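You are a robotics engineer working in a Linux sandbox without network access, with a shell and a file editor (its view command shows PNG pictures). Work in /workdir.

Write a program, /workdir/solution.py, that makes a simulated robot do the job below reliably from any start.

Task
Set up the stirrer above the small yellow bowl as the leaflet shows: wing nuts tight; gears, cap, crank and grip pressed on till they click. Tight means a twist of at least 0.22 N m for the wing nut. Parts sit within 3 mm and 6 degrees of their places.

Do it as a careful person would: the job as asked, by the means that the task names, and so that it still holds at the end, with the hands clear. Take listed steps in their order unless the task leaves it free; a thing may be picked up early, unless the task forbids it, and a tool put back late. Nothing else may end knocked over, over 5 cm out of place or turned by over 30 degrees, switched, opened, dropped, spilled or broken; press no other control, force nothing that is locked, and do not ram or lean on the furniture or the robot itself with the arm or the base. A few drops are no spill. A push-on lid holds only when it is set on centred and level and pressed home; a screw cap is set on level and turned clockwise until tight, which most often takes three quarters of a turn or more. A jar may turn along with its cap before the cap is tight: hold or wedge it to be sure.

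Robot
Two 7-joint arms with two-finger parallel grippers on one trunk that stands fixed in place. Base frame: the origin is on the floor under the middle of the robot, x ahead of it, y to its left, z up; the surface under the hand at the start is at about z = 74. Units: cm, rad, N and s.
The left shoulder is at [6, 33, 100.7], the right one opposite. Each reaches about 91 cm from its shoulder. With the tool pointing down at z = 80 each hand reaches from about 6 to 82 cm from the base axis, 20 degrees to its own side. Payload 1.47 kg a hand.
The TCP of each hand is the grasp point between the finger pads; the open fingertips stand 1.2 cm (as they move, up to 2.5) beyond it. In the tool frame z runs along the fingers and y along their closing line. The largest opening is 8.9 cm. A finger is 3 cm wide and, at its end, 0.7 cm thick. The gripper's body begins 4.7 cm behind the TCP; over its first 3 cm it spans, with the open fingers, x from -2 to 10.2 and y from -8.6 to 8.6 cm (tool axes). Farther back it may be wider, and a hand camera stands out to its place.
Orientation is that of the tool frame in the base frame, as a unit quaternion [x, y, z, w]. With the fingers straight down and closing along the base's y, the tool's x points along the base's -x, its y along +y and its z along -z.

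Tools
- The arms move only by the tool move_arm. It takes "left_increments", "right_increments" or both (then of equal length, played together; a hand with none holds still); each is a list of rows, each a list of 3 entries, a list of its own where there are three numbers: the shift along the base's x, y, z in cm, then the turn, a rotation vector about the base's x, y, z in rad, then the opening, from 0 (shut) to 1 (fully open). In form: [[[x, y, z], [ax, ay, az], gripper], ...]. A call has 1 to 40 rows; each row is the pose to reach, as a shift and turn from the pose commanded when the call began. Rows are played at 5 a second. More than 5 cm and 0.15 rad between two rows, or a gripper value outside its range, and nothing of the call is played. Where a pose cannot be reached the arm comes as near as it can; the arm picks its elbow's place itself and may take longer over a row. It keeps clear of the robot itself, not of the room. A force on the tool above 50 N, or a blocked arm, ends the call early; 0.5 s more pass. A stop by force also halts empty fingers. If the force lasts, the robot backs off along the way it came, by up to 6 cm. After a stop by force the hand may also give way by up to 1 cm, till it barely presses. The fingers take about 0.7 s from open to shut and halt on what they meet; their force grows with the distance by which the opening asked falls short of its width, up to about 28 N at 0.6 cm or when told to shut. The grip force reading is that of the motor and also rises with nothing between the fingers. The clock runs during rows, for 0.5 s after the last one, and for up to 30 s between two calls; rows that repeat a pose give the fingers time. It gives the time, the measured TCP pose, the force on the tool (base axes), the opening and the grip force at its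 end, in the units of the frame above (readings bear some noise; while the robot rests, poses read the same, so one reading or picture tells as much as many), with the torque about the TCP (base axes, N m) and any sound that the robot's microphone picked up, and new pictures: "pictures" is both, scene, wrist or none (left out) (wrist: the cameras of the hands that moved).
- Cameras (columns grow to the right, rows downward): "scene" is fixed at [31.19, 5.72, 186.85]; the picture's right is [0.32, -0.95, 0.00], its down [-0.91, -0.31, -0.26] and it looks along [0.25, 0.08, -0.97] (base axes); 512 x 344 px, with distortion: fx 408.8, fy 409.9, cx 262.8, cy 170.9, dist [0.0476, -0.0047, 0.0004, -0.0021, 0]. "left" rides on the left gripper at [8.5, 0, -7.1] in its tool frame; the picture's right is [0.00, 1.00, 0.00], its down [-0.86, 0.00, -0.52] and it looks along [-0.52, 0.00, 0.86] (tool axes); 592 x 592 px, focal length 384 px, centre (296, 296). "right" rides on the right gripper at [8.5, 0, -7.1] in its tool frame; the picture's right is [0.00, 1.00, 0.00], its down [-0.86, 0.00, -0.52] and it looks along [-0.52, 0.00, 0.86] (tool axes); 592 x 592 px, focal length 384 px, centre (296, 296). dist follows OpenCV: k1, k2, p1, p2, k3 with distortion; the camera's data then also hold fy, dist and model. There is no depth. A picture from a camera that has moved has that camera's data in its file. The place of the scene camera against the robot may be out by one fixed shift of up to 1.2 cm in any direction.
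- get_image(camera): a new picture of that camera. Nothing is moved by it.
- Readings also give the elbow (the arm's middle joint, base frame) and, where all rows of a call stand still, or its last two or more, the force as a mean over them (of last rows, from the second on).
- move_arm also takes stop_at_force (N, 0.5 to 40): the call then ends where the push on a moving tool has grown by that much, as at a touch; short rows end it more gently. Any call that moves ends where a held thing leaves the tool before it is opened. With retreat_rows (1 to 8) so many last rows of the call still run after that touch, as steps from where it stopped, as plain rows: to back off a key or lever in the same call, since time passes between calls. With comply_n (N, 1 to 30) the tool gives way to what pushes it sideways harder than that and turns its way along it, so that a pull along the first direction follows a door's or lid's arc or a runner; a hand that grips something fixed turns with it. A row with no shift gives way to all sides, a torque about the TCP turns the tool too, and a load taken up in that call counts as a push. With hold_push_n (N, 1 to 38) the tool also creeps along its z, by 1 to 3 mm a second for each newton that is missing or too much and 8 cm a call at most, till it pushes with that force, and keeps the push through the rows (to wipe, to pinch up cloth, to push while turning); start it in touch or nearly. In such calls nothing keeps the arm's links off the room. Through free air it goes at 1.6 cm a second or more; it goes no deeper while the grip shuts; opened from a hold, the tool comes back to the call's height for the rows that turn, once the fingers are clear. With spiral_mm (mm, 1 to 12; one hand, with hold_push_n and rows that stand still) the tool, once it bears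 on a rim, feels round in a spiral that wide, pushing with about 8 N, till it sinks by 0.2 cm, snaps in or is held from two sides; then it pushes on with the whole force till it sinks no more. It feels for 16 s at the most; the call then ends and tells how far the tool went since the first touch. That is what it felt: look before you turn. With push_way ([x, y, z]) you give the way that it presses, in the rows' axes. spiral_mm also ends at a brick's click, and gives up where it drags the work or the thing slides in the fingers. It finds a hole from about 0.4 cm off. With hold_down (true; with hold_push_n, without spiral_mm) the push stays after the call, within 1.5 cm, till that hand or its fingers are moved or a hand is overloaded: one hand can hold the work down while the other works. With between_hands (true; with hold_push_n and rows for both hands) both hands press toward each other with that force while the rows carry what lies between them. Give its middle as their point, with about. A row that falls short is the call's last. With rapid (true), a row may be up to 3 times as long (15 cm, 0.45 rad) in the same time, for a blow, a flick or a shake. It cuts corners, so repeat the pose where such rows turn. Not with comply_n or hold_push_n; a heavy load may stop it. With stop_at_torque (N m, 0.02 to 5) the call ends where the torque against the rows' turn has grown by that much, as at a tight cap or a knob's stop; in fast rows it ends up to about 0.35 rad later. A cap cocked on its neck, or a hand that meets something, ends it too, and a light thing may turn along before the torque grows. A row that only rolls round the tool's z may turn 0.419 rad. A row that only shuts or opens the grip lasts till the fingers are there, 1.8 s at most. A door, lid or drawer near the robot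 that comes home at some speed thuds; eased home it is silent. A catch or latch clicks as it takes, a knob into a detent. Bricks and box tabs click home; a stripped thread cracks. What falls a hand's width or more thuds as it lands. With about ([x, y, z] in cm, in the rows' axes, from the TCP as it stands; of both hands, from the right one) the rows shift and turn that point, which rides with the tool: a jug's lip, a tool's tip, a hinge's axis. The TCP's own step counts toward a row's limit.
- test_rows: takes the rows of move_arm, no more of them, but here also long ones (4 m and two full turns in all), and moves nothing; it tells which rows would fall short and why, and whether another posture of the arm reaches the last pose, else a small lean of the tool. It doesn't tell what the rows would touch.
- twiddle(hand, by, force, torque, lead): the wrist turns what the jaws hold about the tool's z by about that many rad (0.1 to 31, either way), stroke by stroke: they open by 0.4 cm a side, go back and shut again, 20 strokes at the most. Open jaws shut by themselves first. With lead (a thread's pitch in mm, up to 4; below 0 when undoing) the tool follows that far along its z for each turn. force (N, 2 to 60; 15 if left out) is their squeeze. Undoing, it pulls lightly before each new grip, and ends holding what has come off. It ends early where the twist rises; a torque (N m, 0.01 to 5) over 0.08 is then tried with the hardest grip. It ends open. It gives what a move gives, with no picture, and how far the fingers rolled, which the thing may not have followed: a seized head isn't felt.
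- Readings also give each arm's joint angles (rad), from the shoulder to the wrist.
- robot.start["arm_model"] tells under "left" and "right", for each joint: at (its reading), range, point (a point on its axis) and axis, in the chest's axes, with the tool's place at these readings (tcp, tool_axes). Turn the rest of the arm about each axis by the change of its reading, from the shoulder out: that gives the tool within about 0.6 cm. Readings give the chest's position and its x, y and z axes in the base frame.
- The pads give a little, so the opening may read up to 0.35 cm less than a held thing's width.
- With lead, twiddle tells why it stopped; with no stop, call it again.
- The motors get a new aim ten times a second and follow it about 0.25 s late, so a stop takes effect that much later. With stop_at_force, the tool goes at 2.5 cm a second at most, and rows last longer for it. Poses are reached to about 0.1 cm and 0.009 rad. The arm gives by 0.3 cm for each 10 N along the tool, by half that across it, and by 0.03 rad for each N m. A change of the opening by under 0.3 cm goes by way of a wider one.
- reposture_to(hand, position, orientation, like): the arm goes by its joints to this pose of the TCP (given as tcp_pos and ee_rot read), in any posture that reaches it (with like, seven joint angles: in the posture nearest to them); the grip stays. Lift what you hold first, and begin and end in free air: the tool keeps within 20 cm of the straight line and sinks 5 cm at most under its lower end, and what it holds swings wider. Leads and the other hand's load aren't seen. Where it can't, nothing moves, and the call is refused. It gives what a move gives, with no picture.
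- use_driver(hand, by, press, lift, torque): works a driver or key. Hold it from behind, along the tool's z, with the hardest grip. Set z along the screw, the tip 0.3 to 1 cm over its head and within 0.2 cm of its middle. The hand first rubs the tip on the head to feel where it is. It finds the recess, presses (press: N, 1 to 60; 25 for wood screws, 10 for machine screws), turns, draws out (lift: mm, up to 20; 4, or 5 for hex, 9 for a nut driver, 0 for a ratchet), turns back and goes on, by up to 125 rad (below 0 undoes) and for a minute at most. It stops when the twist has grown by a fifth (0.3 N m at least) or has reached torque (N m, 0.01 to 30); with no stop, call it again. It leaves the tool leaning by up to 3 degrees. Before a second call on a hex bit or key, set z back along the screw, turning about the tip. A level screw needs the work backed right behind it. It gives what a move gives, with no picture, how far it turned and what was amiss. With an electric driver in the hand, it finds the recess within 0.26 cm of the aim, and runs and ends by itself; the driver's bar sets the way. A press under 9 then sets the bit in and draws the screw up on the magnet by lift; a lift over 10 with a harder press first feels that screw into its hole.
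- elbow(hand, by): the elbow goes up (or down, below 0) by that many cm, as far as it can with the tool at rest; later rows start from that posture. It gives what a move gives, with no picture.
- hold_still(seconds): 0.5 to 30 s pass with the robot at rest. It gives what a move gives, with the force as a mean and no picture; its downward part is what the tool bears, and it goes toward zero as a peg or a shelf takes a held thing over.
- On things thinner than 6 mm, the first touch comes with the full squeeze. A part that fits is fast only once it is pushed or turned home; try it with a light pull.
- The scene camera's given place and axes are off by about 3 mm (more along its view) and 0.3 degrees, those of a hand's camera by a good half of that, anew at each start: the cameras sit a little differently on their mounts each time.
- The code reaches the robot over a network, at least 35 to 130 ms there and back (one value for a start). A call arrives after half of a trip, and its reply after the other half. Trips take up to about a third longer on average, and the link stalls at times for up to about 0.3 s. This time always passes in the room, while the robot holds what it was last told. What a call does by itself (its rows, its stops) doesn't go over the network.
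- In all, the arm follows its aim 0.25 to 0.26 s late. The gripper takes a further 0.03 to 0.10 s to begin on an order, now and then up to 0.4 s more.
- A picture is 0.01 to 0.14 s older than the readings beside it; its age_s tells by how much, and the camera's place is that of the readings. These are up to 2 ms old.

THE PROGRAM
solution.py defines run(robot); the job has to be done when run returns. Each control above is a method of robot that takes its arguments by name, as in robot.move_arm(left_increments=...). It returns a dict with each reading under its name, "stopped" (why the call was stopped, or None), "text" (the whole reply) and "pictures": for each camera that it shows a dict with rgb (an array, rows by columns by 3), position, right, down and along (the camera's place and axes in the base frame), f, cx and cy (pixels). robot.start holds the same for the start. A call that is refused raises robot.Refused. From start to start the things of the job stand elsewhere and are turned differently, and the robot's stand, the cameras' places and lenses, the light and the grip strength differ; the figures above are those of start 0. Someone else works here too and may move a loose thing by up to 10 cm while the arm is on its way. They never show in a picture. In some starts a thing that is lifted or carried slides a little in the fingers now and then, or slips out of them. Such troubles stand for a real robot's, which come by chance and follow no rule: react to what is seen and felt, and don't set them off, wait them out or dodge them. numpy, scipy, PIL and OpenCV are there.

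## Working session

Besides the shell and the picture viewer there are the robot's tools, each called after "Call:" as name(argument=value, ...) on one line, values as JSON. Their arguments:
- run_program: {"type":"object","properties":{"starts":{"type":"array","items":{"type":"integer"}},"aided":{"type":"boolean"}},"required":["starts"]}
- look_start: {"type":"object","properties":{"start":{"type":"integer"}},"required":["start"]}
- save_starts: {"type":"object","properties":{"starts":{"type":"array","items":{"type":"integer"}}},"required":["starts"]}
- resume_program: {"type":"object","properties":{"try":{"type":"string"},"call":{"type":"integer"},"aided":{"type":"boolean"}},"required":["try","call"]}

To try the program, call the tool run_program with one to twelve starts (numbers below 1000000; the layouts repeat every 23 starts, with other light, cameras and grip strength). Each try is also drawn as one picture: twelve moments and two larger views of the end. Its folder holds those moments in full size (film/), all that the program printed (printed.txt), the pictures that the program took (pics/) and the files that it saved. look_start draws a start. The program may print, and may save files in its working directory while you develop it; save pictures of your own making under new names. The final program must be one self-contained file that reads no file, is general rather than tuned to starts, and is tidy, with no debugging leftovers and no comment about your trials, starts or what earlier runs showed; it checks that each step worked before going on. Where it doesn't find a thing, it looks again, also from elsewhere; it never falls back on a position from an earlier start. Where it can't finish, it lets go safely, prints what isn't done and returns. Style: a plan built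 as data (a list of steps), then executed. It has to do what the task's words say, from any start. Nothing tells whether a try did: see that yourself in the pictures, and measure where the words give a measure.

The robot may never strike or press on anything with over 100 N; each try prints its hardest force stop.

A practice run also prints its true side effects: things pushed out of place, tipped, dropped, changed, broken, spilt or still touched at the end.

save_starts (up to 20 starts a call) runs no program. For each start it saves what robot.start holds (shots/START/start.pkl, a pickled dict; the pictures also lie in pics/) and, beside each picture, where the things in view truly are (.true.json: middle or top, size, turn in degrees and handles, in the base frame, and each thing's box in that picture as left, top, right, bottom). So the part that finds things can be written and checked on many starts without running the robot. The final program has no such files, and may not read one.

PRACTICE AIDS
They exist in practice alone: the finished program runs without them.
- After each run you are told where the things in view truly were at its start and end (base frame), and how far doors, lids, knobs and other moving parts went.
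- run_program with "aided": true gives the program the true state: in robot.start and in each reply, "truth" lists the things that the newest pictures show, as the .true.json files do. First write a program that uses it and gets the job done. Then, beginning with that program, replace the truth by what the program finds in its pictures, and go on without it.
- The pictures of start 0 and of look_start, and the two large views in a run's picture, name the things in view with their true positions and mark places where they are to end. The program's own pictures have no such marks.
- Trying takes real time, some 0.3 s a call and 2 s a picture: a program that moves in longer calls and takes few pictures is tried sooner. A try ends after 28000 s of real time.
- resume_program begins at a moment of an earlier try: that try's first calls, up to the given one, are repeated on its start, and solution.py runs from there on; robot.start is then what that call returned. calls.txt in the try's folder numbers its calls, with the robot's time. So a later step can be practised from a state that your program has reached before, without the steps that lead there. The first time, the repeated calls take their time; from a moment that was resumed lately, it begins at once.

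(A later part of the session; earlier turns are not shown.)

```bash
cd /workdir; cat src/50_room.py src/60_grasps.py
```

```text
# ---------------------------------------------------------------- the room

def hand_solids(width):
    return finger_solids(round(width, 1)) + HAND_BODY


class Obstacles:
    """The table and the surfaces of some things."""

    def __init__(self, things):
        self.cloud = np.vstack([np.zeros((0, 3))] + [thing.cloud for thing in things])

    def gap(self, pose, solids, limit=3.0):
        """How far some solids at a pose stay off, up to a limit."""
        points = np.vstack([solid.points for solid in solids])
        local = apply(inverse(pose), self.cloud)
        local = local[((local > points.min(0) - limit) & (local < points.max(0) + limit)).all(1)]
        least = min(limit, apply(pose, points)[:, 2].min() - TABLE)
        for solid in solids:
            near = local[((local - solid.centre) ** 2).sum(1) < (solid.radius + least) ** 2]
            least = solid.distance(near).min(initial=least)
        return least

    def link_gap(self, joint_points):
        """How far the forearm and the wrist stay off."""
        least = joint_points[3:, 2].min() - TABLE
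        for a, b in ((joint_points[3], joint_points[4]), (joint_points[4], joint_points[6])):
            near = self.cloud[self.cloud[:, 2] > min(a[2], b[2]) - 12] - a
            along = np.clip(near @ (b - a) / ((b - a) @ (b - a)), 0, 1)
            least = np.linalg.norm(near - np.outer(along, b - a), axis=1).min(initial=least)
        return least - 6.5


TABLE_GRID = corners(np.arange(14, 116, 0.5), np.arange(-90, 120, 0.5), (TABLE,)).reshape(204, 420, 3)


def raised(pose, height):
    return shift(z=height) @ pose


class Room:
    """The two arms, what is known of the things on the table, and the ways between them."""

    def __init__(self, robot):
        self.robot = robot
        self.left, self.right = self.arms = [Arm(robot, name) for name in ("left", "right")]
        self.things, self.base, self.leaflet = [], None, None
        self.wood_votes, self.borders = np.zeros(TABLE_GRID.shape[:2]), None
        self.feet = [Thing(POST, shift(*arm.chain.points[0][:2], TABLE)) for arm in self.arms]
        self.active, self.phantoms = self.right, []

    def obstacles(self, *without):
        held = [arm.held for arm in self.arms]
        return Obstacles(thing for thing in self.things + self.feet if thing not in without and thing not in held)

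    def gaps(self, arm, postures, obstacles):
        """How far the arm, its hand and its load stay off in each posture."""
        poses, points, _ = arm.chain.forward(postures)
        for pose, joint_points in zip(poses, points):
            gap = min(obstacles.gap(pose, hand_solids(arm.width)), obstacles.link_gap(joint_points),
                      arm.chain.elbow_room(joint_points))
            if arm.held:
                shape = arm.held.shape
                gap = min(gap, obstacles.gap(pose @ inverse(arm.grasp), shape.solids + shape.wires))
            yield gap

    def overhead(self, arm, pose, joints, level):
        """A pose at a level above another, drawn toward the shoulder if need be, with its joints."""
        height = max(level - pose[2, 3], 0)
        if height < 1:
            return pose, joints
        inward = unit((arm.chain.points[0] - pose[:3, 3]) * (1, 1, 0))
        poses = [frame(height * (Z + share * inward)) @ pose for share in (0, 0.4, 0.8, 1.2)]
        postures, within = arm.chain.solve(poses, near=joints)
        return (poses[within.argmax()], postures[within.argmax()]) if within.any() else (pose, joints)

    def travel(self, arm, goal, joints):
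        """Takes the hand to a pose, over whatever stands in the way."""
        self.use(arm)
        obstacles = self.obstacles()
        wanted, ways = min(2.5, *self.gaps(arm, np.array([arm.joints, joints]), obstacles)), []
        for level in min(arm.pose[2, 3], goal[2, 3]) + np.arange(0, 40, 4):
            start, first = self.overhead(arm, arm.pose, arm.joints, level)
            end, last = self.overhead(arm, goal, joints, level)
            count = int(np.abs(last - first)[:6].sum() * 20 + abs(last - first)[6] * 4) + 2
            legs = np.linspace(arm.joints, first, 6), np.linspace(first, last, count), np.linspace(last, joints, 6)
            up, across, down = (min(self.gaps(arm, leg, obstacles)) for leg in legs)
            ways.append((min(min(up, down) - wanted + 0.5, across - 2.8), start, end, legs))
            if ways[-1][0] >= 0:
                break
        spare, start, end, legs = max(ways, key=lambda way: way[0])
        if spare < -2:
            raise Trouble("there is no clear way")
        if arm.held:
            arm.sweep(np.vstack(legs))
            if not arm.is_at(goal):
                arm.swing(goal, joints)
        else:
            if start is not arm.pose:
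                arm.glide(start, rest=0)
                arm.check_way()
            arm.swing(end, legs[1][-1])
            if end is not goal:
                arm.glide(goal)
                arm.check_way()
        if not arm.is_at(goal):
            raise Trouble(f"the {arm.name} arm falls short")

    def use(self, arm):
        """Makes room for an arm by parking the other."""
        previous, self.active = self.active, arm
        if previous is not arm:
            self.active = previous
            self.park(previous)
            self.active = arm

    def park(self, arm):
        pose = frame(PARKED * (1, arm.chain.side, 1)) @ pointing(np.pi + 0.8 * arm.chain.side)
        self.travel(arm, pose, arm.chain.solve(pose)[0][0])

    def look(self, arm, target, distance, yaw=None, pitch=-0.4, floor=TABLE):
        """A picture of a point from about that far, if the arm can take one."""
        options = list(itertools.product(np.arange(12) * np.pi / 6, (-0.5, -0.3, -0.1, 0.1), (0, 4, 8)))
        poses = [frame(target) @ pointing(y, p) @ frame(-MOUNT[:3, 3] - MOUNT[:3, 2] * (distance + more))
                 for y, p, more in options]
        postures, within = arm.chain.solve(poses)
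        costs = [(0.3 * abs(joints[6] - arm.joints[6]) if yaw is None else abs(wrap(y - yaw)))
                 + 3 * abs(p - pitch) + 0.05 * more for (y, p, more), joints in zip(options, postures)]
        obstacles = self.obstacles()
        for k in np.argsort(costs):
            if within[k] and poses[k][2, 3] >= floor and min(self.gaps(arm, postures[[k]], obstacles)) > 2.9:
                self.travel(arm, poses[k], postures[k])
                return arm.picture()
        return None

    def nearest_arm(self, point):
        return min(self.arms, key=lambda arm: np.linalg.norm(arm.chain.points[0] - point))

    def learn_tints(self, views):
        """Takes each camera's colour cast from the bare wood on both sides of the base."""
        wood = self.base.pose[:3, 3] + corners(np.arange(-14, 8), np.r_[-42:-17, 18:43], (0,))
        for arm in {view.arm for view in views}:
            arm.tint = np.median(np.vstack([view.sample(view.tones, view.project(wood)[None])[0, view.shows(wood, self.things), :2]
                                            for view in views if view.arm is arm]), 0)

    def chart_table(self, views):
        """Adds what some views show of the table's wood, and outlines the table anew."""
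        for view in views:
            votes = np.pad((2.0 * view.colours["wood"] - view.unblocked)[2:-2, 2:-2], 2)
            self.wood_votes += view.sample(votes, view.project(TABLE_GRID))
        wood = cv2.morphologyEx((self.wood_votes > 0).astype(np.uint8), cv2.MORPH_OPEN, np.ones((5, 5), np.uint8))
        _, labels = cv2.connectedComponents(wood, connectivity=4)
        near = np.bincount(labels[np.linalg.norm(TABLE_GRID - self.base.pose[:3, 3], axis=-1) < 28])
        table = np.isin(labels, np.flatnonzero(near > 0.2 * near[1:].max())) & (labels > 0)
        self.borders = ConvexHull(TABLE_GRID[table][:, :2]).equations

    def spots(self):
        """Where a loose part may lie: on the table, but not behind the leaflet's face, or on a flat thing."""
        spots = TABLE_GRID.reshape(-1, 3)
        ahead, aside, _ = apply(inverse(self.leaflet.pose), spots).T
        spots = [spots[(inset(spots, self.borders) > 0.3) & ((ahead < 0) | (np.abs(aside) > 21))]]
        for thing in self.things:
            if thing.shape.floor:
                length, width, height = thing.shape.floor
                spots.append(apply(thing.pose, corners(np.arange(-length, length, 0.5), np.arange(-width, width, 0.5), (height,))))
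        spots = np.vstack(spots)
        for phantom in self.phantoms:
            spots = spots[np.linalg.norm((spots - phantom)[:, :2], axis=1) > 2.5]
        return spots

    def find_base(self):
        """Looks for the stirrer's base from high up, at one part of the table after another; returns the view of it."""
        for x, y in (55, 20), (55, -15), (55, 50), (70, 20):
            view = self.look(self.left if y > 0 else self.right, (x, y, TABLE), 48, 0.5, -0.3, TABLE + 30)
            self.base = view and find_large(BASE, [view], (x, y), (25, 25))
            self.trace(f"base {edge_match([self.base], [view]):.2f}")
            if view and edge_match([self.base], [view]) > 0.25:
                return view
        raise Trouble("the base is not in sight")

    def survey(self):
        """Looks over the table, and finds the things on it and the cameras' errors."""
        for arm in self.arms:
            arm.glide(raised(arm.pose, TABLE + 36 - arm.pose[2, 3]), rest=0)
        self.things = []
        views, self.things = [self.find_base()], [self.base]
        middle = self.base.pose[:3, 3]
        for x, y, yaw, pitch in SURVEY:
            arm = self.left if y > 0 else self.right
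            views.append(self.look(arm, middle + (x, y, 0), 40, yaw, pitch, TABLE + 30))
        views = [view for view in views if view]
        fit([], views, (), (16, 12, 8, 5, 3, 2), arms=self.arms)
        fit([self.base], views, (), (8, 5, 4, 3, 2, 2))
        if self.base.pose[1, 0] < 0:
            self.base.pose = self.base.pose @ turn(Z * np.pi)
        for shape, offset, span, yaws in LARGE:
            self.things.append(find_large(shape, views, middle[:2] + offset, span, self.things, yaws))
        self.leaflet = self.things[1]
        self.learn_tints(views)
        self.chart_table(views)
        wanted = [shape for shape in LOOSE for _ in range(shape.count)]
        self.things += find_small(wanted, views, self.things, self.spots())
        fit(self.things, views, self.things, (4, 3, 2, 2), arms=self.arms)
        self.trace("survey", views)
        return True

    def two_looks(self, spot):
        """Pictures of a spot from two sides."""
        for arm in self.active, self.nearest_arm(spot):
            first = np.linalg.norm(arm.chain.points[0] - spot) < 80 and self.look(arm, spot, 32, floor=TABLE + 20)
            if first:
                second = self.look(arm, spot, 32, yaw_of(arm.pose @ DOWN) + 1.6, floor=TABLE + 20)
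                return [first, second] if second else [first]
        return []

    def find_near(self, shape, spot):
        """Looks for a thing round a spot; returns it, or None."""
        views = self.two_looks(np.r_[spot[:2], TABLE])
        self.trace("search", views)
        if not views:
            return None
        self.chart_table(views)
        if shape.colour:
            return next(iter(find_small([shape], views, self.things, self.spots())), None)
        thing = find_large(shape, views, spot[:2], (16, 16), self.things)
        thing.merit = match(thing, views, self.things)
        return thing if thing.merit > 0.3 else None

    def search(self, shape, spots):
        """Looks for a missing thing round one spot after another, till it is sure of it."""
        best = None
        for spot in spots:
            thing = self.find_near(shape, spot)
            if thing and (not best or thing.merit > best.merit):
                best = thing
            if best and best.merit > SURE:
                break
        self.things += [best] if best else []
        return best

    def search_table(self, shape):
        side = -1 if shape in (BOWL, WHITE, RED) else 1
        self.search(shape, [self.base.pose[:3, 3] + (x, side * y, 0) for x, y in SEARCH])


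SEARCH = ((-10, -25), (15, -25), (15, -50), (-10, -50), (-16, 0), (14, 4), (15, 30), (-10, 30), (5, 52))
SURVEY = ((-12, 2, QUARTER, -0.3), (12, 10, np.pi, -0.5), (14, 38, np.pi, -0.5), (-10, 36, -QUARTER, -0.3),
          (-14, -44, -QUARTER, -0.3), (12, -44, np.pi, -0.5), (12, -18, np.pi, -0.5), (-14, -18, QUARTER, -0.3))
LARGE = ((LEAFLET, (18, 0), (14, 14), np.arange(-0.2, 0.21, 0.02)), (BOWL, (-8, 30), (25, 30), None),
         (BRIDGE, (0, 0), (35, 25), None), (RACK, (5, 30), (16, 16), None), (STRIP, (0, -32), (16, 16), None))


# ---------------------------------------------------------------- choosing grasps

TILTS = [0.0] + [side * tilt for tilt in (0.2, 0.4, 0.6, 0.8, 1.0, 1.25, 1.5, 1.8, 2.05, 2.3, 2.7) for side in (1, -1)] + [np.pi]
STYLES = [(tilt, 0.0) for tilt in TILTS]        # the tilts of the fingers, each with how far they stay back
ODD_STYLES = ([(tilt, 0.0) for tilt in np.arange(-2.7, 2.71, 0.06)],
              *([(tilt, back) for tilt in TILTS] for back in (0.4, 0.8, 1.2)))
HOVER = 9.0


def spins(period):
    return [turn(Z * angle) for angle in np.arange(0, 2 * np.pi - 0.01, period or np.pi / 12)]


def steepness(pose):
    """The angle between the fingers and the plumb line."""
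    return math.acos(np.clip(-pose[2, 2], -1, 1))


def levelled(thing):
    """The pose of a thing; if it is round and lies, rolled so that its y is level."""
    axis = thing.pose[:3, 2]
    if thing.shape.period or abs(axis[2]) > 0.99:
        return thing.pose
    across = unit(np.cross(Z, axis))
    return frame(thing.pose[:3, 3], np.array([np.cross(across, axis), across, axis]).T)


def grasp_on(hold, tilt):
    """The tool's pose, in a thing's frame, at which the pads' lowest corner meets the hold's low end."""
    rise = 1.5 * (abs(math.cos(tilt)) + abs(math.sin(tilt)))
    return hold.pose @ shift(z=rise) @ pointing(0, tilt) @ shift(z=1.5 - tip_reach(hold.width))


def off_table(pose, width):
    """A tool pose, lifted in the plane of the pads as far as the fingertips need."""
    fingers = finger_solids(round(width, 1)) + finger_solids(round(min(width + 1.4, FULL_WIDTH), 1))
    lowest = min(apply(pose, solid.points)[:, 2].min() for solid in fingers)
    upward = Z - pose[2, 1] * pose[:3, 1]
    return frame(upward / upward[2] * max(TABLE + 0.2 - lowest, 0)) @ pose


def bite(hold, grasp):
    """How long a piece of the hold lies between the pads."""
    line = apply(inverse(grasp) @ hold.pose, np.outer(np.linspace(0, hold.length, 40), Z))
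    depth = tip_reach(hold.width) - line[:, 2]
    return hold.length * np.mean((np.abs(line[:, 0]) < 1.5) & (depth > -0.01) & (depth < 4))


@dataclass
class Reach:
    """One way for a hand to come to a thing or to a place."""

    cost: float
    pose: np.ndarray
    hover: np.ndarray
    joints: np.ndarray
    opening: float
    spin: np.ndarray        # the move that shows no change in the thing and that this way takes for granted


def awkwardness(arm, pose):
    """The cost of a tool pose: for leaning, for reaching across, and for being like one that failed."""
    across = max(-pose[1, 3] * arm.chain.side - 15, 0)
    failures = sum(alike(pose, failed, 4) for failed in arm.shunned)
    return steepness(pose) ** 2 + 3 * pose[2, 1] ** 2 + 0.002 * across ** 2 + 0.7 * failures


def openings_for(width):
    """The openings with which the fingers may pass a thing's width, the best first."""
    return [min(width + spare, FULL_WIDTH) for spare in (2.0, 1.4, 0.8)]


def best_reach(arm, options, openings, around, everything):
    """The best Reach among options of (spin, poses from the innermost to the hover), or None."""
    body = np.vstack([solid.points for solid in HAND_BODY])
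    options = [(spin, poses) for spin, poses in options if np.linalg.norm(poses[0][:3, 3] - arm.chain.points[0]) < 92
               and apply(poses[0], body)[:, 2].min() > TABLE]
    if not options:
        return None
    inner, within = arm.chain.solve([poses[0] for _, poses in options])
    options, inner = list(itertools.compress(options, within)), inner[within]
    if not options:
        return None
    outer, within = arm.chain.solve([poses[-1] for _, poses in options], near=inner)
    within &= np.maximum(np.abs(inner[:, 6]), np.abs(outer[:, 6])) < 2.75
    costs = ([awkwardness(arm, poses[0]) for _, poses in options] + 0.04 * np.abs(outer - arm.joints).max(1)
             + 0.03 * np.abs(outer[:, 6]) + 0.1 * inner[:, 4] ** 2
             + np.maximum(1 - np.minimum(inner[:, 3], outer[:, 3]), 0))
    best = None
    for k in sorted(np.flatnonzero(within), key=lambda k: costs[k]):
        if best and best.cost <= costs[k]:
            break
        spin, poses = options[k]
        if min(map(everything.link_gap, arm.chain.forward(np.array([inner[k], outer[k]]))[1])) < 1:
            continue
        for opening in openings:
            if everything.gap(poses[0], hand_solids(opening), 0.1) < 0.08:
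                continue
            gap = min(around.gap(raised(pose, 0.8), hand_solids(opening), 1.0) for pose in poses)
            cost = costs[k] + 1.5 * (1 - gap) ** 2 + 0.15 * (openings[0] - opening) ** 2
            if gap > 0.15 and (not best or cost < best.cost):
                best = Reach(cost, poses[0], poses[-1], outer[k], opening, spin)
            if gap > 0.9:
                break
    return best


@dataclass
class Place:
    """Where a thing is to go, and how it gets there from above."""

    pose: np.ndarray
    period: float           # the turns about its z that are as good; 0 for any
    depth: float = 0.0      # how far it sinks after its first possible touch
    drop: float = 0.0       # how far above its seat it may be let go
    tilt: float = 3.0       # the greatest angle of the fingers to its z
    steady: bool = True     # whether it stays as it is let go


@dataclass
class Pick:
    """One way for an arm to take a thing."""

    arm: Arm
    hold: Hold
    grasp: np.ndarray       # the tool's pose in the thing's frame
    reach: Reach

    @property
    def cost(self):
        return self.reach.cost + self.hold.cost


def pick_at(arm, thing, hold, tilt, short, around):
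    """The best Pick by one arm at one hold and tilt, with the fingers so far short of their full depth; or None."""
    pose, moves, options = levelled(thing), spins(thing.shape.period), []
    if thing.shape.flip is not None:
        moves += [thing.shape.flip @ spin for spin in moves]
    for spin in moves:
        tool = pose @ spin @ grasp_on(hold, tilt) @ shift(z=-short)
        if steepness(tool) < 1.15 and abs(tool[2, 1]) < 0.56 + 0.25 * abs(hold.pose[2, 1]):
            tool = off_table(tool, hold.width)
            if bite(hold, inverse(pose @ spin) @ tool) > min(0.6 * hold.length, 1.2):
                options.append((spin, [tool @ shift(z=-back) for back in (0, 2, 5, HOVER)]))
    everything = Obstacles([thing])
    if options and everything.gap(options[0][1][0], finger_solids(round(hold.width + 0.5, 1)), 0.1) < -0.1:
        return None
    everything.cloud = np.vstack([everything.cloud, around.cloud])
    reach = best_reach(arm, options, openings_for(hold.width), around, everything)
    return reach and Pick(arm, hold, inverse(pose @ reach.spin) @ reach.pose, reach)


def picks(arms, thing, around, most_tilt=np.pi, most_cost=np.inf, styles=STYLES):
    """The ways to take a thing, the straightest first."""
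    for (tilt, short), hold, arm in itertools.product(styles, thing.shape.holds, arms):
        pick = abs(tilt) <= most_tilt and hold.cost < most_cost and pick_at(arm, thing, hold, tilt, short, around)
        if pick:
            yield pick


def reach_place(arm, place, width, grasp, around):
    heights = np.linspace(place.drop, place.depth + 4.5, 4)
    tools = [(spin, place.pose @ spin @ grasp) for spin in spins(place.period)]
    options = [(spin, [raised(tool, height) for height in heights]) for spin, tool in tools if steepness(tool) < 1.65]
    return best_reach(arm, options, openings_for(width), around, around)


def best_pick(candidates, place, around, good=0.0):
    """The Pick that brings a thing to a place at the least cost, or at a good one, with that cost."""
    least, best = np.inf, None
    for pick in candidates:
        lean = steepness(place.pose @ pick.grasp) ** 2 if place.pose[2, 2] > 0.99 else 0.0
        if least < lean + 0.3 or least < good:
            break
        put = pick.cost + lean < least and reach_place(pick.arm, place, pick.hold.width, pick.grasp, around)
        if put and pick.cost + put.cost < least:
            least, best = pick.cost + put.cost, pick
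    return least, best


def slides(thing, around, borders):
    """Level shifts that bring a thing more into the open without its meeting anything, the best first."""
    solids, cloud, found = thing.shape.solids + thing.shape.wires, thing.cloud, []
    trees = [cKDTree(around.cloud[around.cloud[:, 2] > level + 0.4] * (1, 1, 0.3)) for level in (cloud[:, 2].min(), TABLE)]
    for yaw in np.arange(16) * np.pi / 8:
        steps = np.outer(np.arange(15), turn(Z * yaw)[:3, 0])
        gaps = np.array([around.gap(frame(step + 0.4 * Z) @ thing.pose, solids, 0.1) for step in steps])
        free = np.cumprod(gaps > gaps[0] - 0.1) * [inset(cloud + step, borders).min() > 4 for step in steps]
        rooms = [sum(min(tree.query((cloud + step) * (1, 1, 0.3))[0].min(), 5) for tree in trees) for step in steps]
        found += [(0.1 * k - rooms[k], steps[k]) for k in (3, 5, 7, 10, 14) if free[k] and rooms[k] > min(rooms[0] + 0.8, 9)]
    return [step for _, step in sorted(found, key=lambda slide: slide[0])]


def reach_behind(arm, thing, step, around):
    """The best Reach from which the fingertips push a thing along a level step, or None."""
    way, cloud, options = unit(step), thing.cloud, []
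    fingertips = np.vstack([solid.points for solid in finger_solids(0.0)[:2]])
    for quarters, pitch in itertools.product(range(4), (0, 0.4, -0.4, 0.8, -0.8, 1.1, -1.1)):
        tool = pointing(math.atan2(way[1], way[0]) + quarters * QUARTER, pitch)
        tool = frame(cloud.mean(0) - apply(tool, fingertips).mean(0)) @ tool
        points = apply(tool, fingertips)
        tool = frame(way * ((cloud @ way).min() - (points @ way).max() - 0.6)
                     + Z * (cloud[:, 2].min() - points[:, 2].min() + 0.3)) @ tool
        path = [frame(share * step - 0.5 * Z) @ tool for share in (0.25, 0.5, 0.75, 1)]
        options.append((np.eye(4), [tool, *path, tool @ shift(z=-4), tool @ shift(z=-HOVER)]))
    everything = Obstacles([thing])
    everything.cloud = np.vstack([everything.cloud, around.cloud])
    return best_reach(arm, options, (0.0,), around, everything)
```

```bash
cd /workdir; sed -n 1,380p src/70_work.py
```

```text
# ---------------------------------------------------------------- the work

@dataclass(eq=False)
class Step:
    """One part of the leaflet and its place on a part mounted before."""

    name: str
    shape: Shape
    carrier: str
    seat: np.ndarray        # its pose in the carrier's frame
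    depth: float            # how far it slides down to get there
    finish: str = "set"     # "set", "screw" or "press"
    stop: float = 0.0       # how far above its seat the sliding ends
    enough: float = 0.0     # from how far above its seat it falls home by itself
    review: Shape = None    # the earlier parts that it may turn, and that are looked at again after it


LEVEL = np.array([1, 1, 0, 0, 0, 1])    # the parts of a move that leave a thing on its level
DOWNWARD = [0, 0, -1]
PECKS = np.array([(0, 0, 0)] + [(radius * math.cos(angle), radius * math.sin(angle), 0)
                                for radius, count in ((1, 6), (1.9, 11)) for angle in np.arange(count) * 10 * np.pi / count])
GIVE = 0.015            # cm for each N across the tool
RIM_SHIFT = 0.1         # how far a bowl that hangs by its rim moves away from the hand as it is set down
ASKEW = 0.07            # the turn from which a part is mounted anew
THREAD_LENGTH, THREAD_START, THREAD_PITCH, NUT_TORQUE = 1.47, 0.75, 0.125, 0.33


def nearest_spin(pose, like):
    """A pose turned about its own z to be as like another as it can."""
    left = pose[:3, :3].T @ like[:3, :3]
    return pose @ turn(Z * math.atan2(left[1, 0] - left[0, 1], left[0, 0] + left[1, 1]))


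def refit(thing, view, others, prior, reaches=(8, 6, 4, 3, 2, 2)):
    """The thing as a view shows it."""
    trial = Thing(thing.shape, thing.pose)
    fit([trial], [view], [other for other in others if other is not thing], reaches, [prior])
    if not thing.shape.period:
        trial.pose = nearest_spin(trial.pose, thing.pose)
    return trial


def in_hand_ways(tool):
    """Shifts along a tool's x and z, and turns about its x and y."""
    return np.kron(np.eye(2), tool[:3, :3].T)[[0, 2, 3, 4]]


def locate(thing, view, others, prior, moves):
    """Fits a thing from where it is thought to be and from the likeliest of some moves; returns its match and it."""
    others = [other for other in others if other is not thing]
    scores, pixels = edge_scores(thing, view, others, moves)
    starts = [thing.pose]
    if pixels.shape[1] > 30:
        for _ in range(3):
            best = scores.argmax()
            starts.append(moves[best] @ thing.pose)
            scores[np.linalg.norm(pixels - pixels[best], axis=2).mean(1) < 5] = -np.inf
    fits = [refit(Thing(thing.shape, start), view, others, prior, (6, 4, 3, 2, 2)) for start in starts]
    merits = [edge_match([seen], [view], others) for seen in fits]
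    best = int(np.argmax(np.add(merits, 0.06 * np.eye(len(fits))[0])))
    return merits[best], fits[best]


def apart(one, other, view):
    """How many pixels lie, on average, between two fits of a thing."""
    points = outline(other, view)[0]
    gaps = view.project(apply(one.pose @ inverse(other.pose), points)) - view.project(points)
    return np.linalg.norm(gaps, axis=1).sum() / max(len(points), 1)


def squared(part, hold, tool):
    """The pose of a part once the pads have centred its hold between them and turned it into their plane."""
    across, line = tool[:3, 1], part.pose @ hold.pose
    middle = apply(line, Z * hold.length / 2)
    spin = np.cross(across, line[:3, 2]) * (across @ line[:3, 2]) * (part.shape is not BOWL)
    return frame(middle - across * (across @ (middle - tool[:3, 3]))) @ turn(spin) @ frame(-middle) @ part.pose


def tipped(shape):
    """Ways to let go of a thing from which it may fall into its first rest, the least tipped first."""
    pitch, roll = shape.rests[0]
    ways = ((1, 0), (-1, 0), (0, 1), (0, -1)) if shape.period else ((1, 0),)
    return [(pitch + angle * a, roll + angle * b) for angle in (0.5, 0.9, 1.2) for a, b in ways]


class Worker(Room):
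    """Takes parts and mounts them."""

    def __init__(self, robot, plan):
        super().__init__(robot)
        self.plan, self.mounted, self.cleared = plan, {}, []

    def loose(self, shape=None):
        return [thing for thing in self.things if thing.shape.holds and not thing.carrier and shape in (None, thing.shape)]

    def place_for(self, step):
        period = 0.0 if step.finish == "screw" else step.shape.period
        tilt = {"set": 1.6, "press": 0.8, "screw": 0.0}[step.finish]
        drop = 0.0 if step.finish == "press" else step.stop
        return Place(self.planned(step.carrier).pose @ step.seat, period, step.depth, drop, tilt)

    def step_named(self, name):
        return next(step for step in self.plan if step.name == name)

    def planned(self, name):
        """A part as it is mounted, or as it will be."""
        if name in self.mounted:
            return self.mounted[name]
        step = self.step_named(name)
        return Thing(step.shape, self.planned(step.carrier).pose @ step.seat)

    def next_step(self, shape=None):
        return next((step for step in self.plan if shape in (None, step.shape) and step.name not in self.mounted), None)

    def site(self, step):
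        """What stays on the table, and the stirrer as it will stand before a step."""
        fixtures = [thing for thing in self.things if not thing.shape.holds] + self.feet
        return fixtures + [self.planned(earlier.name) for earlier in self.plan[:self.plan.index(step)]]

    def resting_places(self, arm, thing, rest):
        """Free places on the table where an arm could put a thing down, the handiest first."""
        others = [other for other in self.things if other is not thing] + self.site(self.plan[-1])
        shape, tree = thing.shape, cKDTree(Obstacles(others).cloud[:, :2])
        spots = corners(np.arange(32, 72, 3), np.arange(-60, 76, 3), (TABLE,))
        reaches = np.array([np.linalg.norm((spots - each.chain.points[0])[:, :2], axis=1) for each in self.arms])
        clear = tree.query(spots[:, :2])[0]
        far = reaches.max(0) if arm is self.right else np.abs(reaches[0] - 46) + 50
        upright, tried = not shape.period and rest == (0, 0), []
        for k in np.argsort(np.maximum(far, 58) - 2 * np.minimum(clear, 10)):
            if clear[k] < 4 or any(np.linalg.norm(spots[k] - spot) < 7 for spot in tried):
                continue
            for yaw in [0] if upright else np.arange(0, shape.period or 2 * np.pi, np.pi / 4):
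                pose = resting(shape, rest, yaw, spots[k, :2])
                points = apply(pose, shape.cloud)
                if tree.query(points[:, :2])[0].min() > 2.5 and inset(points, self.borders).min() > 6:
                    tried.append(spots[k])
                    yield Place(pose, shape.period)

    def route(self, part, step, around, ahead, good=0.0):
        """The cost and the Pick of the best way from where a part lies straight to its place."""
        place = self.place_for(step)
        return best_pick(picks(self.arms, part, around, place.tilt, MAKESHIFT), place, ahead, good)

    def moves(self, part, candidates, around, rest, count, drop=None):
        """Picks and resting places by which a part comes to lie in one way, or is dropped from it."""
        for arm in dict.fromkeys(pick.arm for pick in candidates):
            own = [pick for pick in candidates if pick.arm is arm]
            for stop in itertools.islice(self.resting_places(arm, part, rest), count):
                if drop is None:
                    pick = best_pick(own[:24], stop, around, 2.5)[1]
                else:
                    stop.drop, stop.steady = drop, False
                    pick = best_pick(sorted(own, key=lambda pick: steepness(stop.pose @ pick.grasp))[:6], stop, around, 9)[1]
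                if pick:
                    yield pick, stop

    def plan_move(self, part):
        """A Pick and a resting place, if possible one from which the part can be mounted; or None."""
        around, step, shape = self.obstacles(part), self.next_step(part.shape), part.shape
        candidates = []
        for styles in STYLES, *ODD_STYLES:
            candidates = candidates or sorted(picks(self.arms, part, around, styles=styles), key=lambda pick: pick.cost)
        ahead, mountable, others = Obstacles(self.site(step)), [], []
        present = min(shape.rests, key=lambda rest: np.linalg.norm((resting(shape, rest, 0) - levelled(part))[2, :3]))
        for rest in dict.fromkeys([shape.rests[0], present]):
            for pick, stop in self.moves(part, candidates, around, rest, 24):
                there = Thing(shape, stop.pose)
                ready = self.route(there, step, around, ahead, 3.0)[0] < 3.0
                if ready and not self.is_crowded(there):
                    return pick, stop
                (mountable if ready else others).append((pick, stop))
        tips = itertools.product(tipped(shape), (0.0, 1.5, 3.0)) if part.pose[2, 2] < 0.5 and not shape.wires else ()
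        dropped = (move for rest, drop in tips for move in self.moves(part, candidates, around, rest, 16, drop))
        farther = (move for rest in shape.rests for move in self.moves(part, candidates, around, rest, 100))
        return next(itertools.chain(mountable, dropped, others, farther), None)

    def lying_on(self, part):
        """The loose things that lie on a part."""
        tree = cKDTree(part.cloud)
        for other in self.loose():
            gaps, nearest = tree.query(other.cloud)
            rise = (other.cloud - part.cloud[nearest])[gaps < 0.7, 2]
            if other is not part and len(rise) and rise.mean() > 0.15:
                yield other

    def in_the_way(self, part):
        """A loose thing that keeps a part from being taken well, or None."""
        def is_free(*without):
            return any(picks(self.arms, part, self.obstacles(part, *without), most_cost=LAST_RESORT))

        tree = cKDTree(part.cloud)
        near = [] if is_free() else sorted(self.loose(), key=lambda other: tree.query(other.cloud)[0].min())[1:4]
        return next((other for other in near if other.shape is not BOWL and is_free(other)), None)

    def move_aside(self, part, patience=2):
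        """Puts a part in a handier place, or first what keeps it from being taken; whether there is a way to."""
        if patience and any(self.move_aside(other, patience - 1) for other in self.lying_on(part)):
            return True
        move = self.plan_move(part)
        other = patience and (not move or move[0].hold.cost >= LAST_RESORT) and self.in_the_way(part)
        if other and self.move_aside(other, patience - 1):
            return True
        if move:
            self.trace("route", part, pick=move[0], direct=False)
            self.take(move[0], part)
            self.put_down(move[0].arm, move[1])
        return bool(move) or self.push_out(part)

    def push_out(self, part):
        """Pushes a part that cannot be gripped into the open with the fingertips; whether there is a way to."""
        around = self.obstacles(part)
        ways = ((arm, reach_behind(arm, part, step, around), step)
                for step in slides(part, around, self.borders) for arm in self.arms if part.shape.colour)
        arm, reach, step = next((way for way in ways if way[1]), (None, None, None))
        if reach:
            self.trace(f"push {part.shape.name} {arm.name} {step.round(1)} steep {steepness(reach.pose):.1f}")
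            arm.shunned.append(reach.pose)
            arm.set_width(0)
            self.travel(arm, reach.hover, reach.joints)
            arm.glide(reach.pose, pace=0.5, stop_at_force=4)
            if not arm.stopped:
                arm.glide(frame(step) @ reach.pose, pace=0.5, stop_at_force=4)
                part.pose = frame((arm.pose - reach.pose)[:3, 3]) @ part.pose
            arm.glide(arm.pose @ shift(z=-HOVER), pace=1.5)
            arm.glide(raised(arm.pose, 3), opening=FULL_WIDTH)
            self.forget(part)
        return bool(reach)

    def others(self, thing):
        return [other for other in self.things if other is not thing]

    def forget(self, part):
        """Gives up what was known of a part, and looks for it round where it was."""
        self.things.remove(part)
        if part.doubts > 2 and part.merit < 0.55:
            self.phantoms.append(part.heart)
        found = self.search(part.shape, [part.heart])
        if found and np.linalg.norm(found.heart - part.heart) < 0.6:
            found.doubts = part.doubts + 1

    def take(self, pick, part):
        arm, hold, reach = pick.arm, pick.hold, pick.reach
        part.pose = levelled(part) @ reach.spin
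        arm.shunned.append(reach.pose)
        self.travel(arm, reach.hover, reach.joints)
        if arm.width < 6:
            arm.set_width(FULL_WIDTH)
        view, others, span = arm.picture(), self.others(part), np.linspace(-1, 1, 13)
        moves = moves_about(part.heart, np.eye(6)[[0, 1, 5]], span, span,
                            0.5 * span if part.shape is NUT else 0.2 * span[::3])
        seen = locate(part, view, others, FLAT, moves)[1]
        self.trace("hover", seen, view, part.pose)
        if match(seen, [view], others) < SURE - 0.1 * part.doubts:
            self.forget(part)
            raise Trouble(f"the {part.shape.name} is not where it was")
        part.pose = seen.pose
        goal = off_table(part.pose @ pick.grasp, hold.width)
        arm.aim(goal @ shift(z=-4), opening=reach.opening)
        arm.glide(goal, pace=0.5, stop_at_force=5)
        if not arm.stopped:
            arm.set_width(0)
        self.trace("closed", part)
        if arm.stopped or arm.width < 0.2 or abs(arm.width + 0.1 - hold.width) > 0.5 or not self.anchor(arm, part, hold):
            arm.set_width(reach.opening)
            arm.glide(reach.hover, pace=1.5)
            arm.set_width(FULL_WIDTH)
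            self.forget(part)
            raise Trouble(f"the fingers missed the {part.shape.name}")
        if part.shape is NUT:
            self.unscrew(arm)
        self.lift(arm)
        arm.shunned.pop()

    def anchor(self, arm, part, hold):
        """Measures how the fingers have closed on a part that still lies; whether it is there."""
        part.pose = squared(part, hold, arm.pose)
        view, others, span = arm.picture(), self.others(part), np.linspace(-1, 1, 11)
        pads, axes = apply(part.pose @ hold.pose, Z * hold.length / 2), part.pose[:3, :3]
        if part.shape is BOWL:
            shifts, turns = (0.15, 0.15, 0.1), (0.03, 0.03, 0.05)
            moves = moves_about(pads, in_hand_ways(arm.pose)[1:], 0.5 * span, 0.1 * span, 0.1 * span)
        else:
            shifts, turns = (0.1, 0.1, 0.01), (0.001, 0.001, 0.05)
            moves = moves_about(pads, [*np.eye(6)[:2], (0, 0, 0, *axes[:, 2])], 0.3 * span, 0.3 * span,
                                0.15 * span * bool(part.shape.period))
        lever = pads - part.pose[:3, 3]
        prior = stiffness((*shifts, 9, 9, 9), lever=lever) + stiffness((9, 9, 9, *turns), axes, lever)
        merit, seen = locate(part, view, others, prior, moves)
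        self.trace("anchor", seen, view, part.pose)
        if merit > 0.3:
            part.pose = seen.pose
        if merit > 0.3 - 0.1 * part.doubts or part.shape.colour and colour_match(part, view) > 0.4:
            arm.held, arm.grasp = part, inverse(part.pose) @ arm.pose
        return arm.held is part

    def lift(self, arm):
        """Draws the held part clear of what is round it: straight up, or else back along the fingers."""
        obstacles, ways = self.obstacles(), []
        for way in Z, unit(0.3 * Z - arm.pose[:3, 2]):
            gaps = [obstacles.gap(frame(way * length) @ arm.held.pose, arm.held.shape.solids + arm.held.shape.wires)
                    for length in range(20)]
            poses = [frame(way * length) @ arm.pose for length in range(20)]
            length = next((k for k in range(4, 20) if gaps[k] > 2.8), 7)
            tightest = min(obstacles.gap(pose, hand_solids(arm.width), 0.8) for pose in poses[2:length])
            ways.append((2 * min(min(gaps[1:length]) - gaps[0], 0) + tightest + 0.15 * (way is Z), poses[length]))
        arm.glide(max(ways, key=lambda way: way[0])[1], pace=1.5, rest=0)
        arm.check_way()

    def follow_slide(self, arm, view):
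        """Takes account of how the held part has moved in the fingers; whether that is clear."""
        part, rim = arm.held, arm.held.shape is BOWL
        pads, span = apply(arm.pose, Z * (tip_reach(arm.width) - 1)), np.linspace(-1, 1, 9)
        ways, axes, lever = in_hand_ways(arm.pose), arm.pose[:3, :3], pads - part.pose[:3, 3]
        prior = stiffness((0.3, 0.1, 0.3, 0.1, 0.1, 0.03) if rim else (0.1, 0.02, 0.3, 0.003, 0.1, 0.01), axes, lever)
        moves = moves_about(pads, [np.r_[-Z, 0, 0, 0], *ways[1:]], np.arange(-0.5, 0.9, 0.1),
                            (-0.3, 0, 0.3) if rim else (0,), 0.1 * span if rim else (0,), np.arange(-0.4, 0.41, 0.025))
        merit, seen = locate(part, view, (), prior, moves)
        steady = refit(part, view, (), stiffness((0.04, 0.02, 0.04, 0.001, 0.001, 0.003), axes, lever), (3, 2, 2))
        doubtful = merit < edge_match([steady], [view]) + 0.1 or apart(seen, steady, view) < 2
        if merit < 0.3 or doubtful and not rim:
            seen = steady
        clear = len(outline(seen, view)[0]) < 50 or edge_match([seen], [view]) > 0.22
        if not clear:
            moves = moves_about(pads, ways[[0, 1, 3]], np.arange(-1.2, 1.3, 0.15), np.arange(-0.6, 2, 0.15), 0.1 * span[::2])
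            swings = np.arange(-1.4, 1.5, 0.2)
            fits = [locate(Thing(part.shape, swing @ part.pose), view, (), prior, moves)[1]
                    for swing in moves_about(pads, ways[3:], swings)]
            merits = [match(thing, [view]) for thing in fits] - 0.1 * np.abs(swings)
            if merits.max() > SURE:
                seen, clear = fits[merits.argmax()], True
        self.trace("held", seen, view, part.pose)
        part.pose, arm.grasp = seen.pose, inverse(seen.pose) @ arm.pose
        return clear

    def follow_stirrer(self, view):
        """Takes account of how the stirrer has been shifted; whether the view leaves no doubt that it is there."""
        if "crank" in self.mounted:
            self.follow_turn(self.mounted["crank"], view)
        parts = list(self.mounted.values())
        whole, others = joined(parts), [thing for thing in self.things if thing not in parts]
        if len(outline(whole, view, others)[0]) < 120:
            return True
        span = np.linspace(-1, 1, 15)
        moves = moves_about(whole.pose[:3, 3], np.eye(6)[[0, 1, 5]], 1.4 * span, 1.4 * span, 0.1 * span)
        merit, seen = locate(whole, view, others, stiffness((0.15, 0.15, 0.002, 0.0002, 0.0002, 0.01)), moves)
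        self.trace(f"stirrer {merit:.2f} {len(outline(whole, view, others)[0])} {difference(seen.pose, self.base.pose)[[0, 1, 2, 5]].round(2)}")
        if merit > 0.25:
            self.move_along(self.base, seen.pose)
        return merit > 0.2

    def follow_turn(self, part, view):
        """Takes account of how far a mounted part has been turned on its pin."""
        turned = [Thing(part.shape, part.pose @ turn(Z * angle)) for angle in np.arange(0, 2 * np.pi, 0.05)]
        others, prior = self.others(part), stiffness((0.1, 0.1, 0.02, 0.005, 0.005, 0.2))
        starts = part, max(turned, key=lambda thing: colour_match(thing, view))
        seen = max((refit(start, view, others, prior) for start in starts), key=lambda seen: match(seen, [view], others))
        self.trace("turned", seen, view, part.pose)
        if match(seen, [view], others) > max(SURE - 0.1, match(part, [view], others)):
            self.move_along(part, moved(part.pose, difference(seen.pose, part.pose) * LEVEL))

    def refit_carrier(self, thing, view):
        """Fits a thing that takes other parts."""
        if thing.shape.tips:
            spreads = (0.07, 0.07, 0.002, 0.0002, 0.0002, 0.005) if thing is self.base else (
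                0.1, 0.1, 0.005, 0.001, 0.001, 0.05)
            seen = refit(Thing(thing.shape.tips, thing.pose), view, self.others(thing), stiffness(spreads), (6, 4, 3, 2, 2))
        else:
            seen = refit(thing, view, self.things, stiffness((0.05, 0.05, 0.01, 0.001, 0.001, 0.004)), (4, 3, 2, 2))
        self.trace("carrier", seen, view, thing.pose)
        self.move_along(thing, seen.pose)

    def move_along(self, thing, pose):
        """Gives a thing a new pose, and moves what it carries with it."""
        change = pose @ inverse(thing.pose)
        for other in self.things:
            carrier = other
            while carrier and carrier is not thing:
                carrier = carrier.carrier
            if carrier:
                other.pose = change @ other.pose
```

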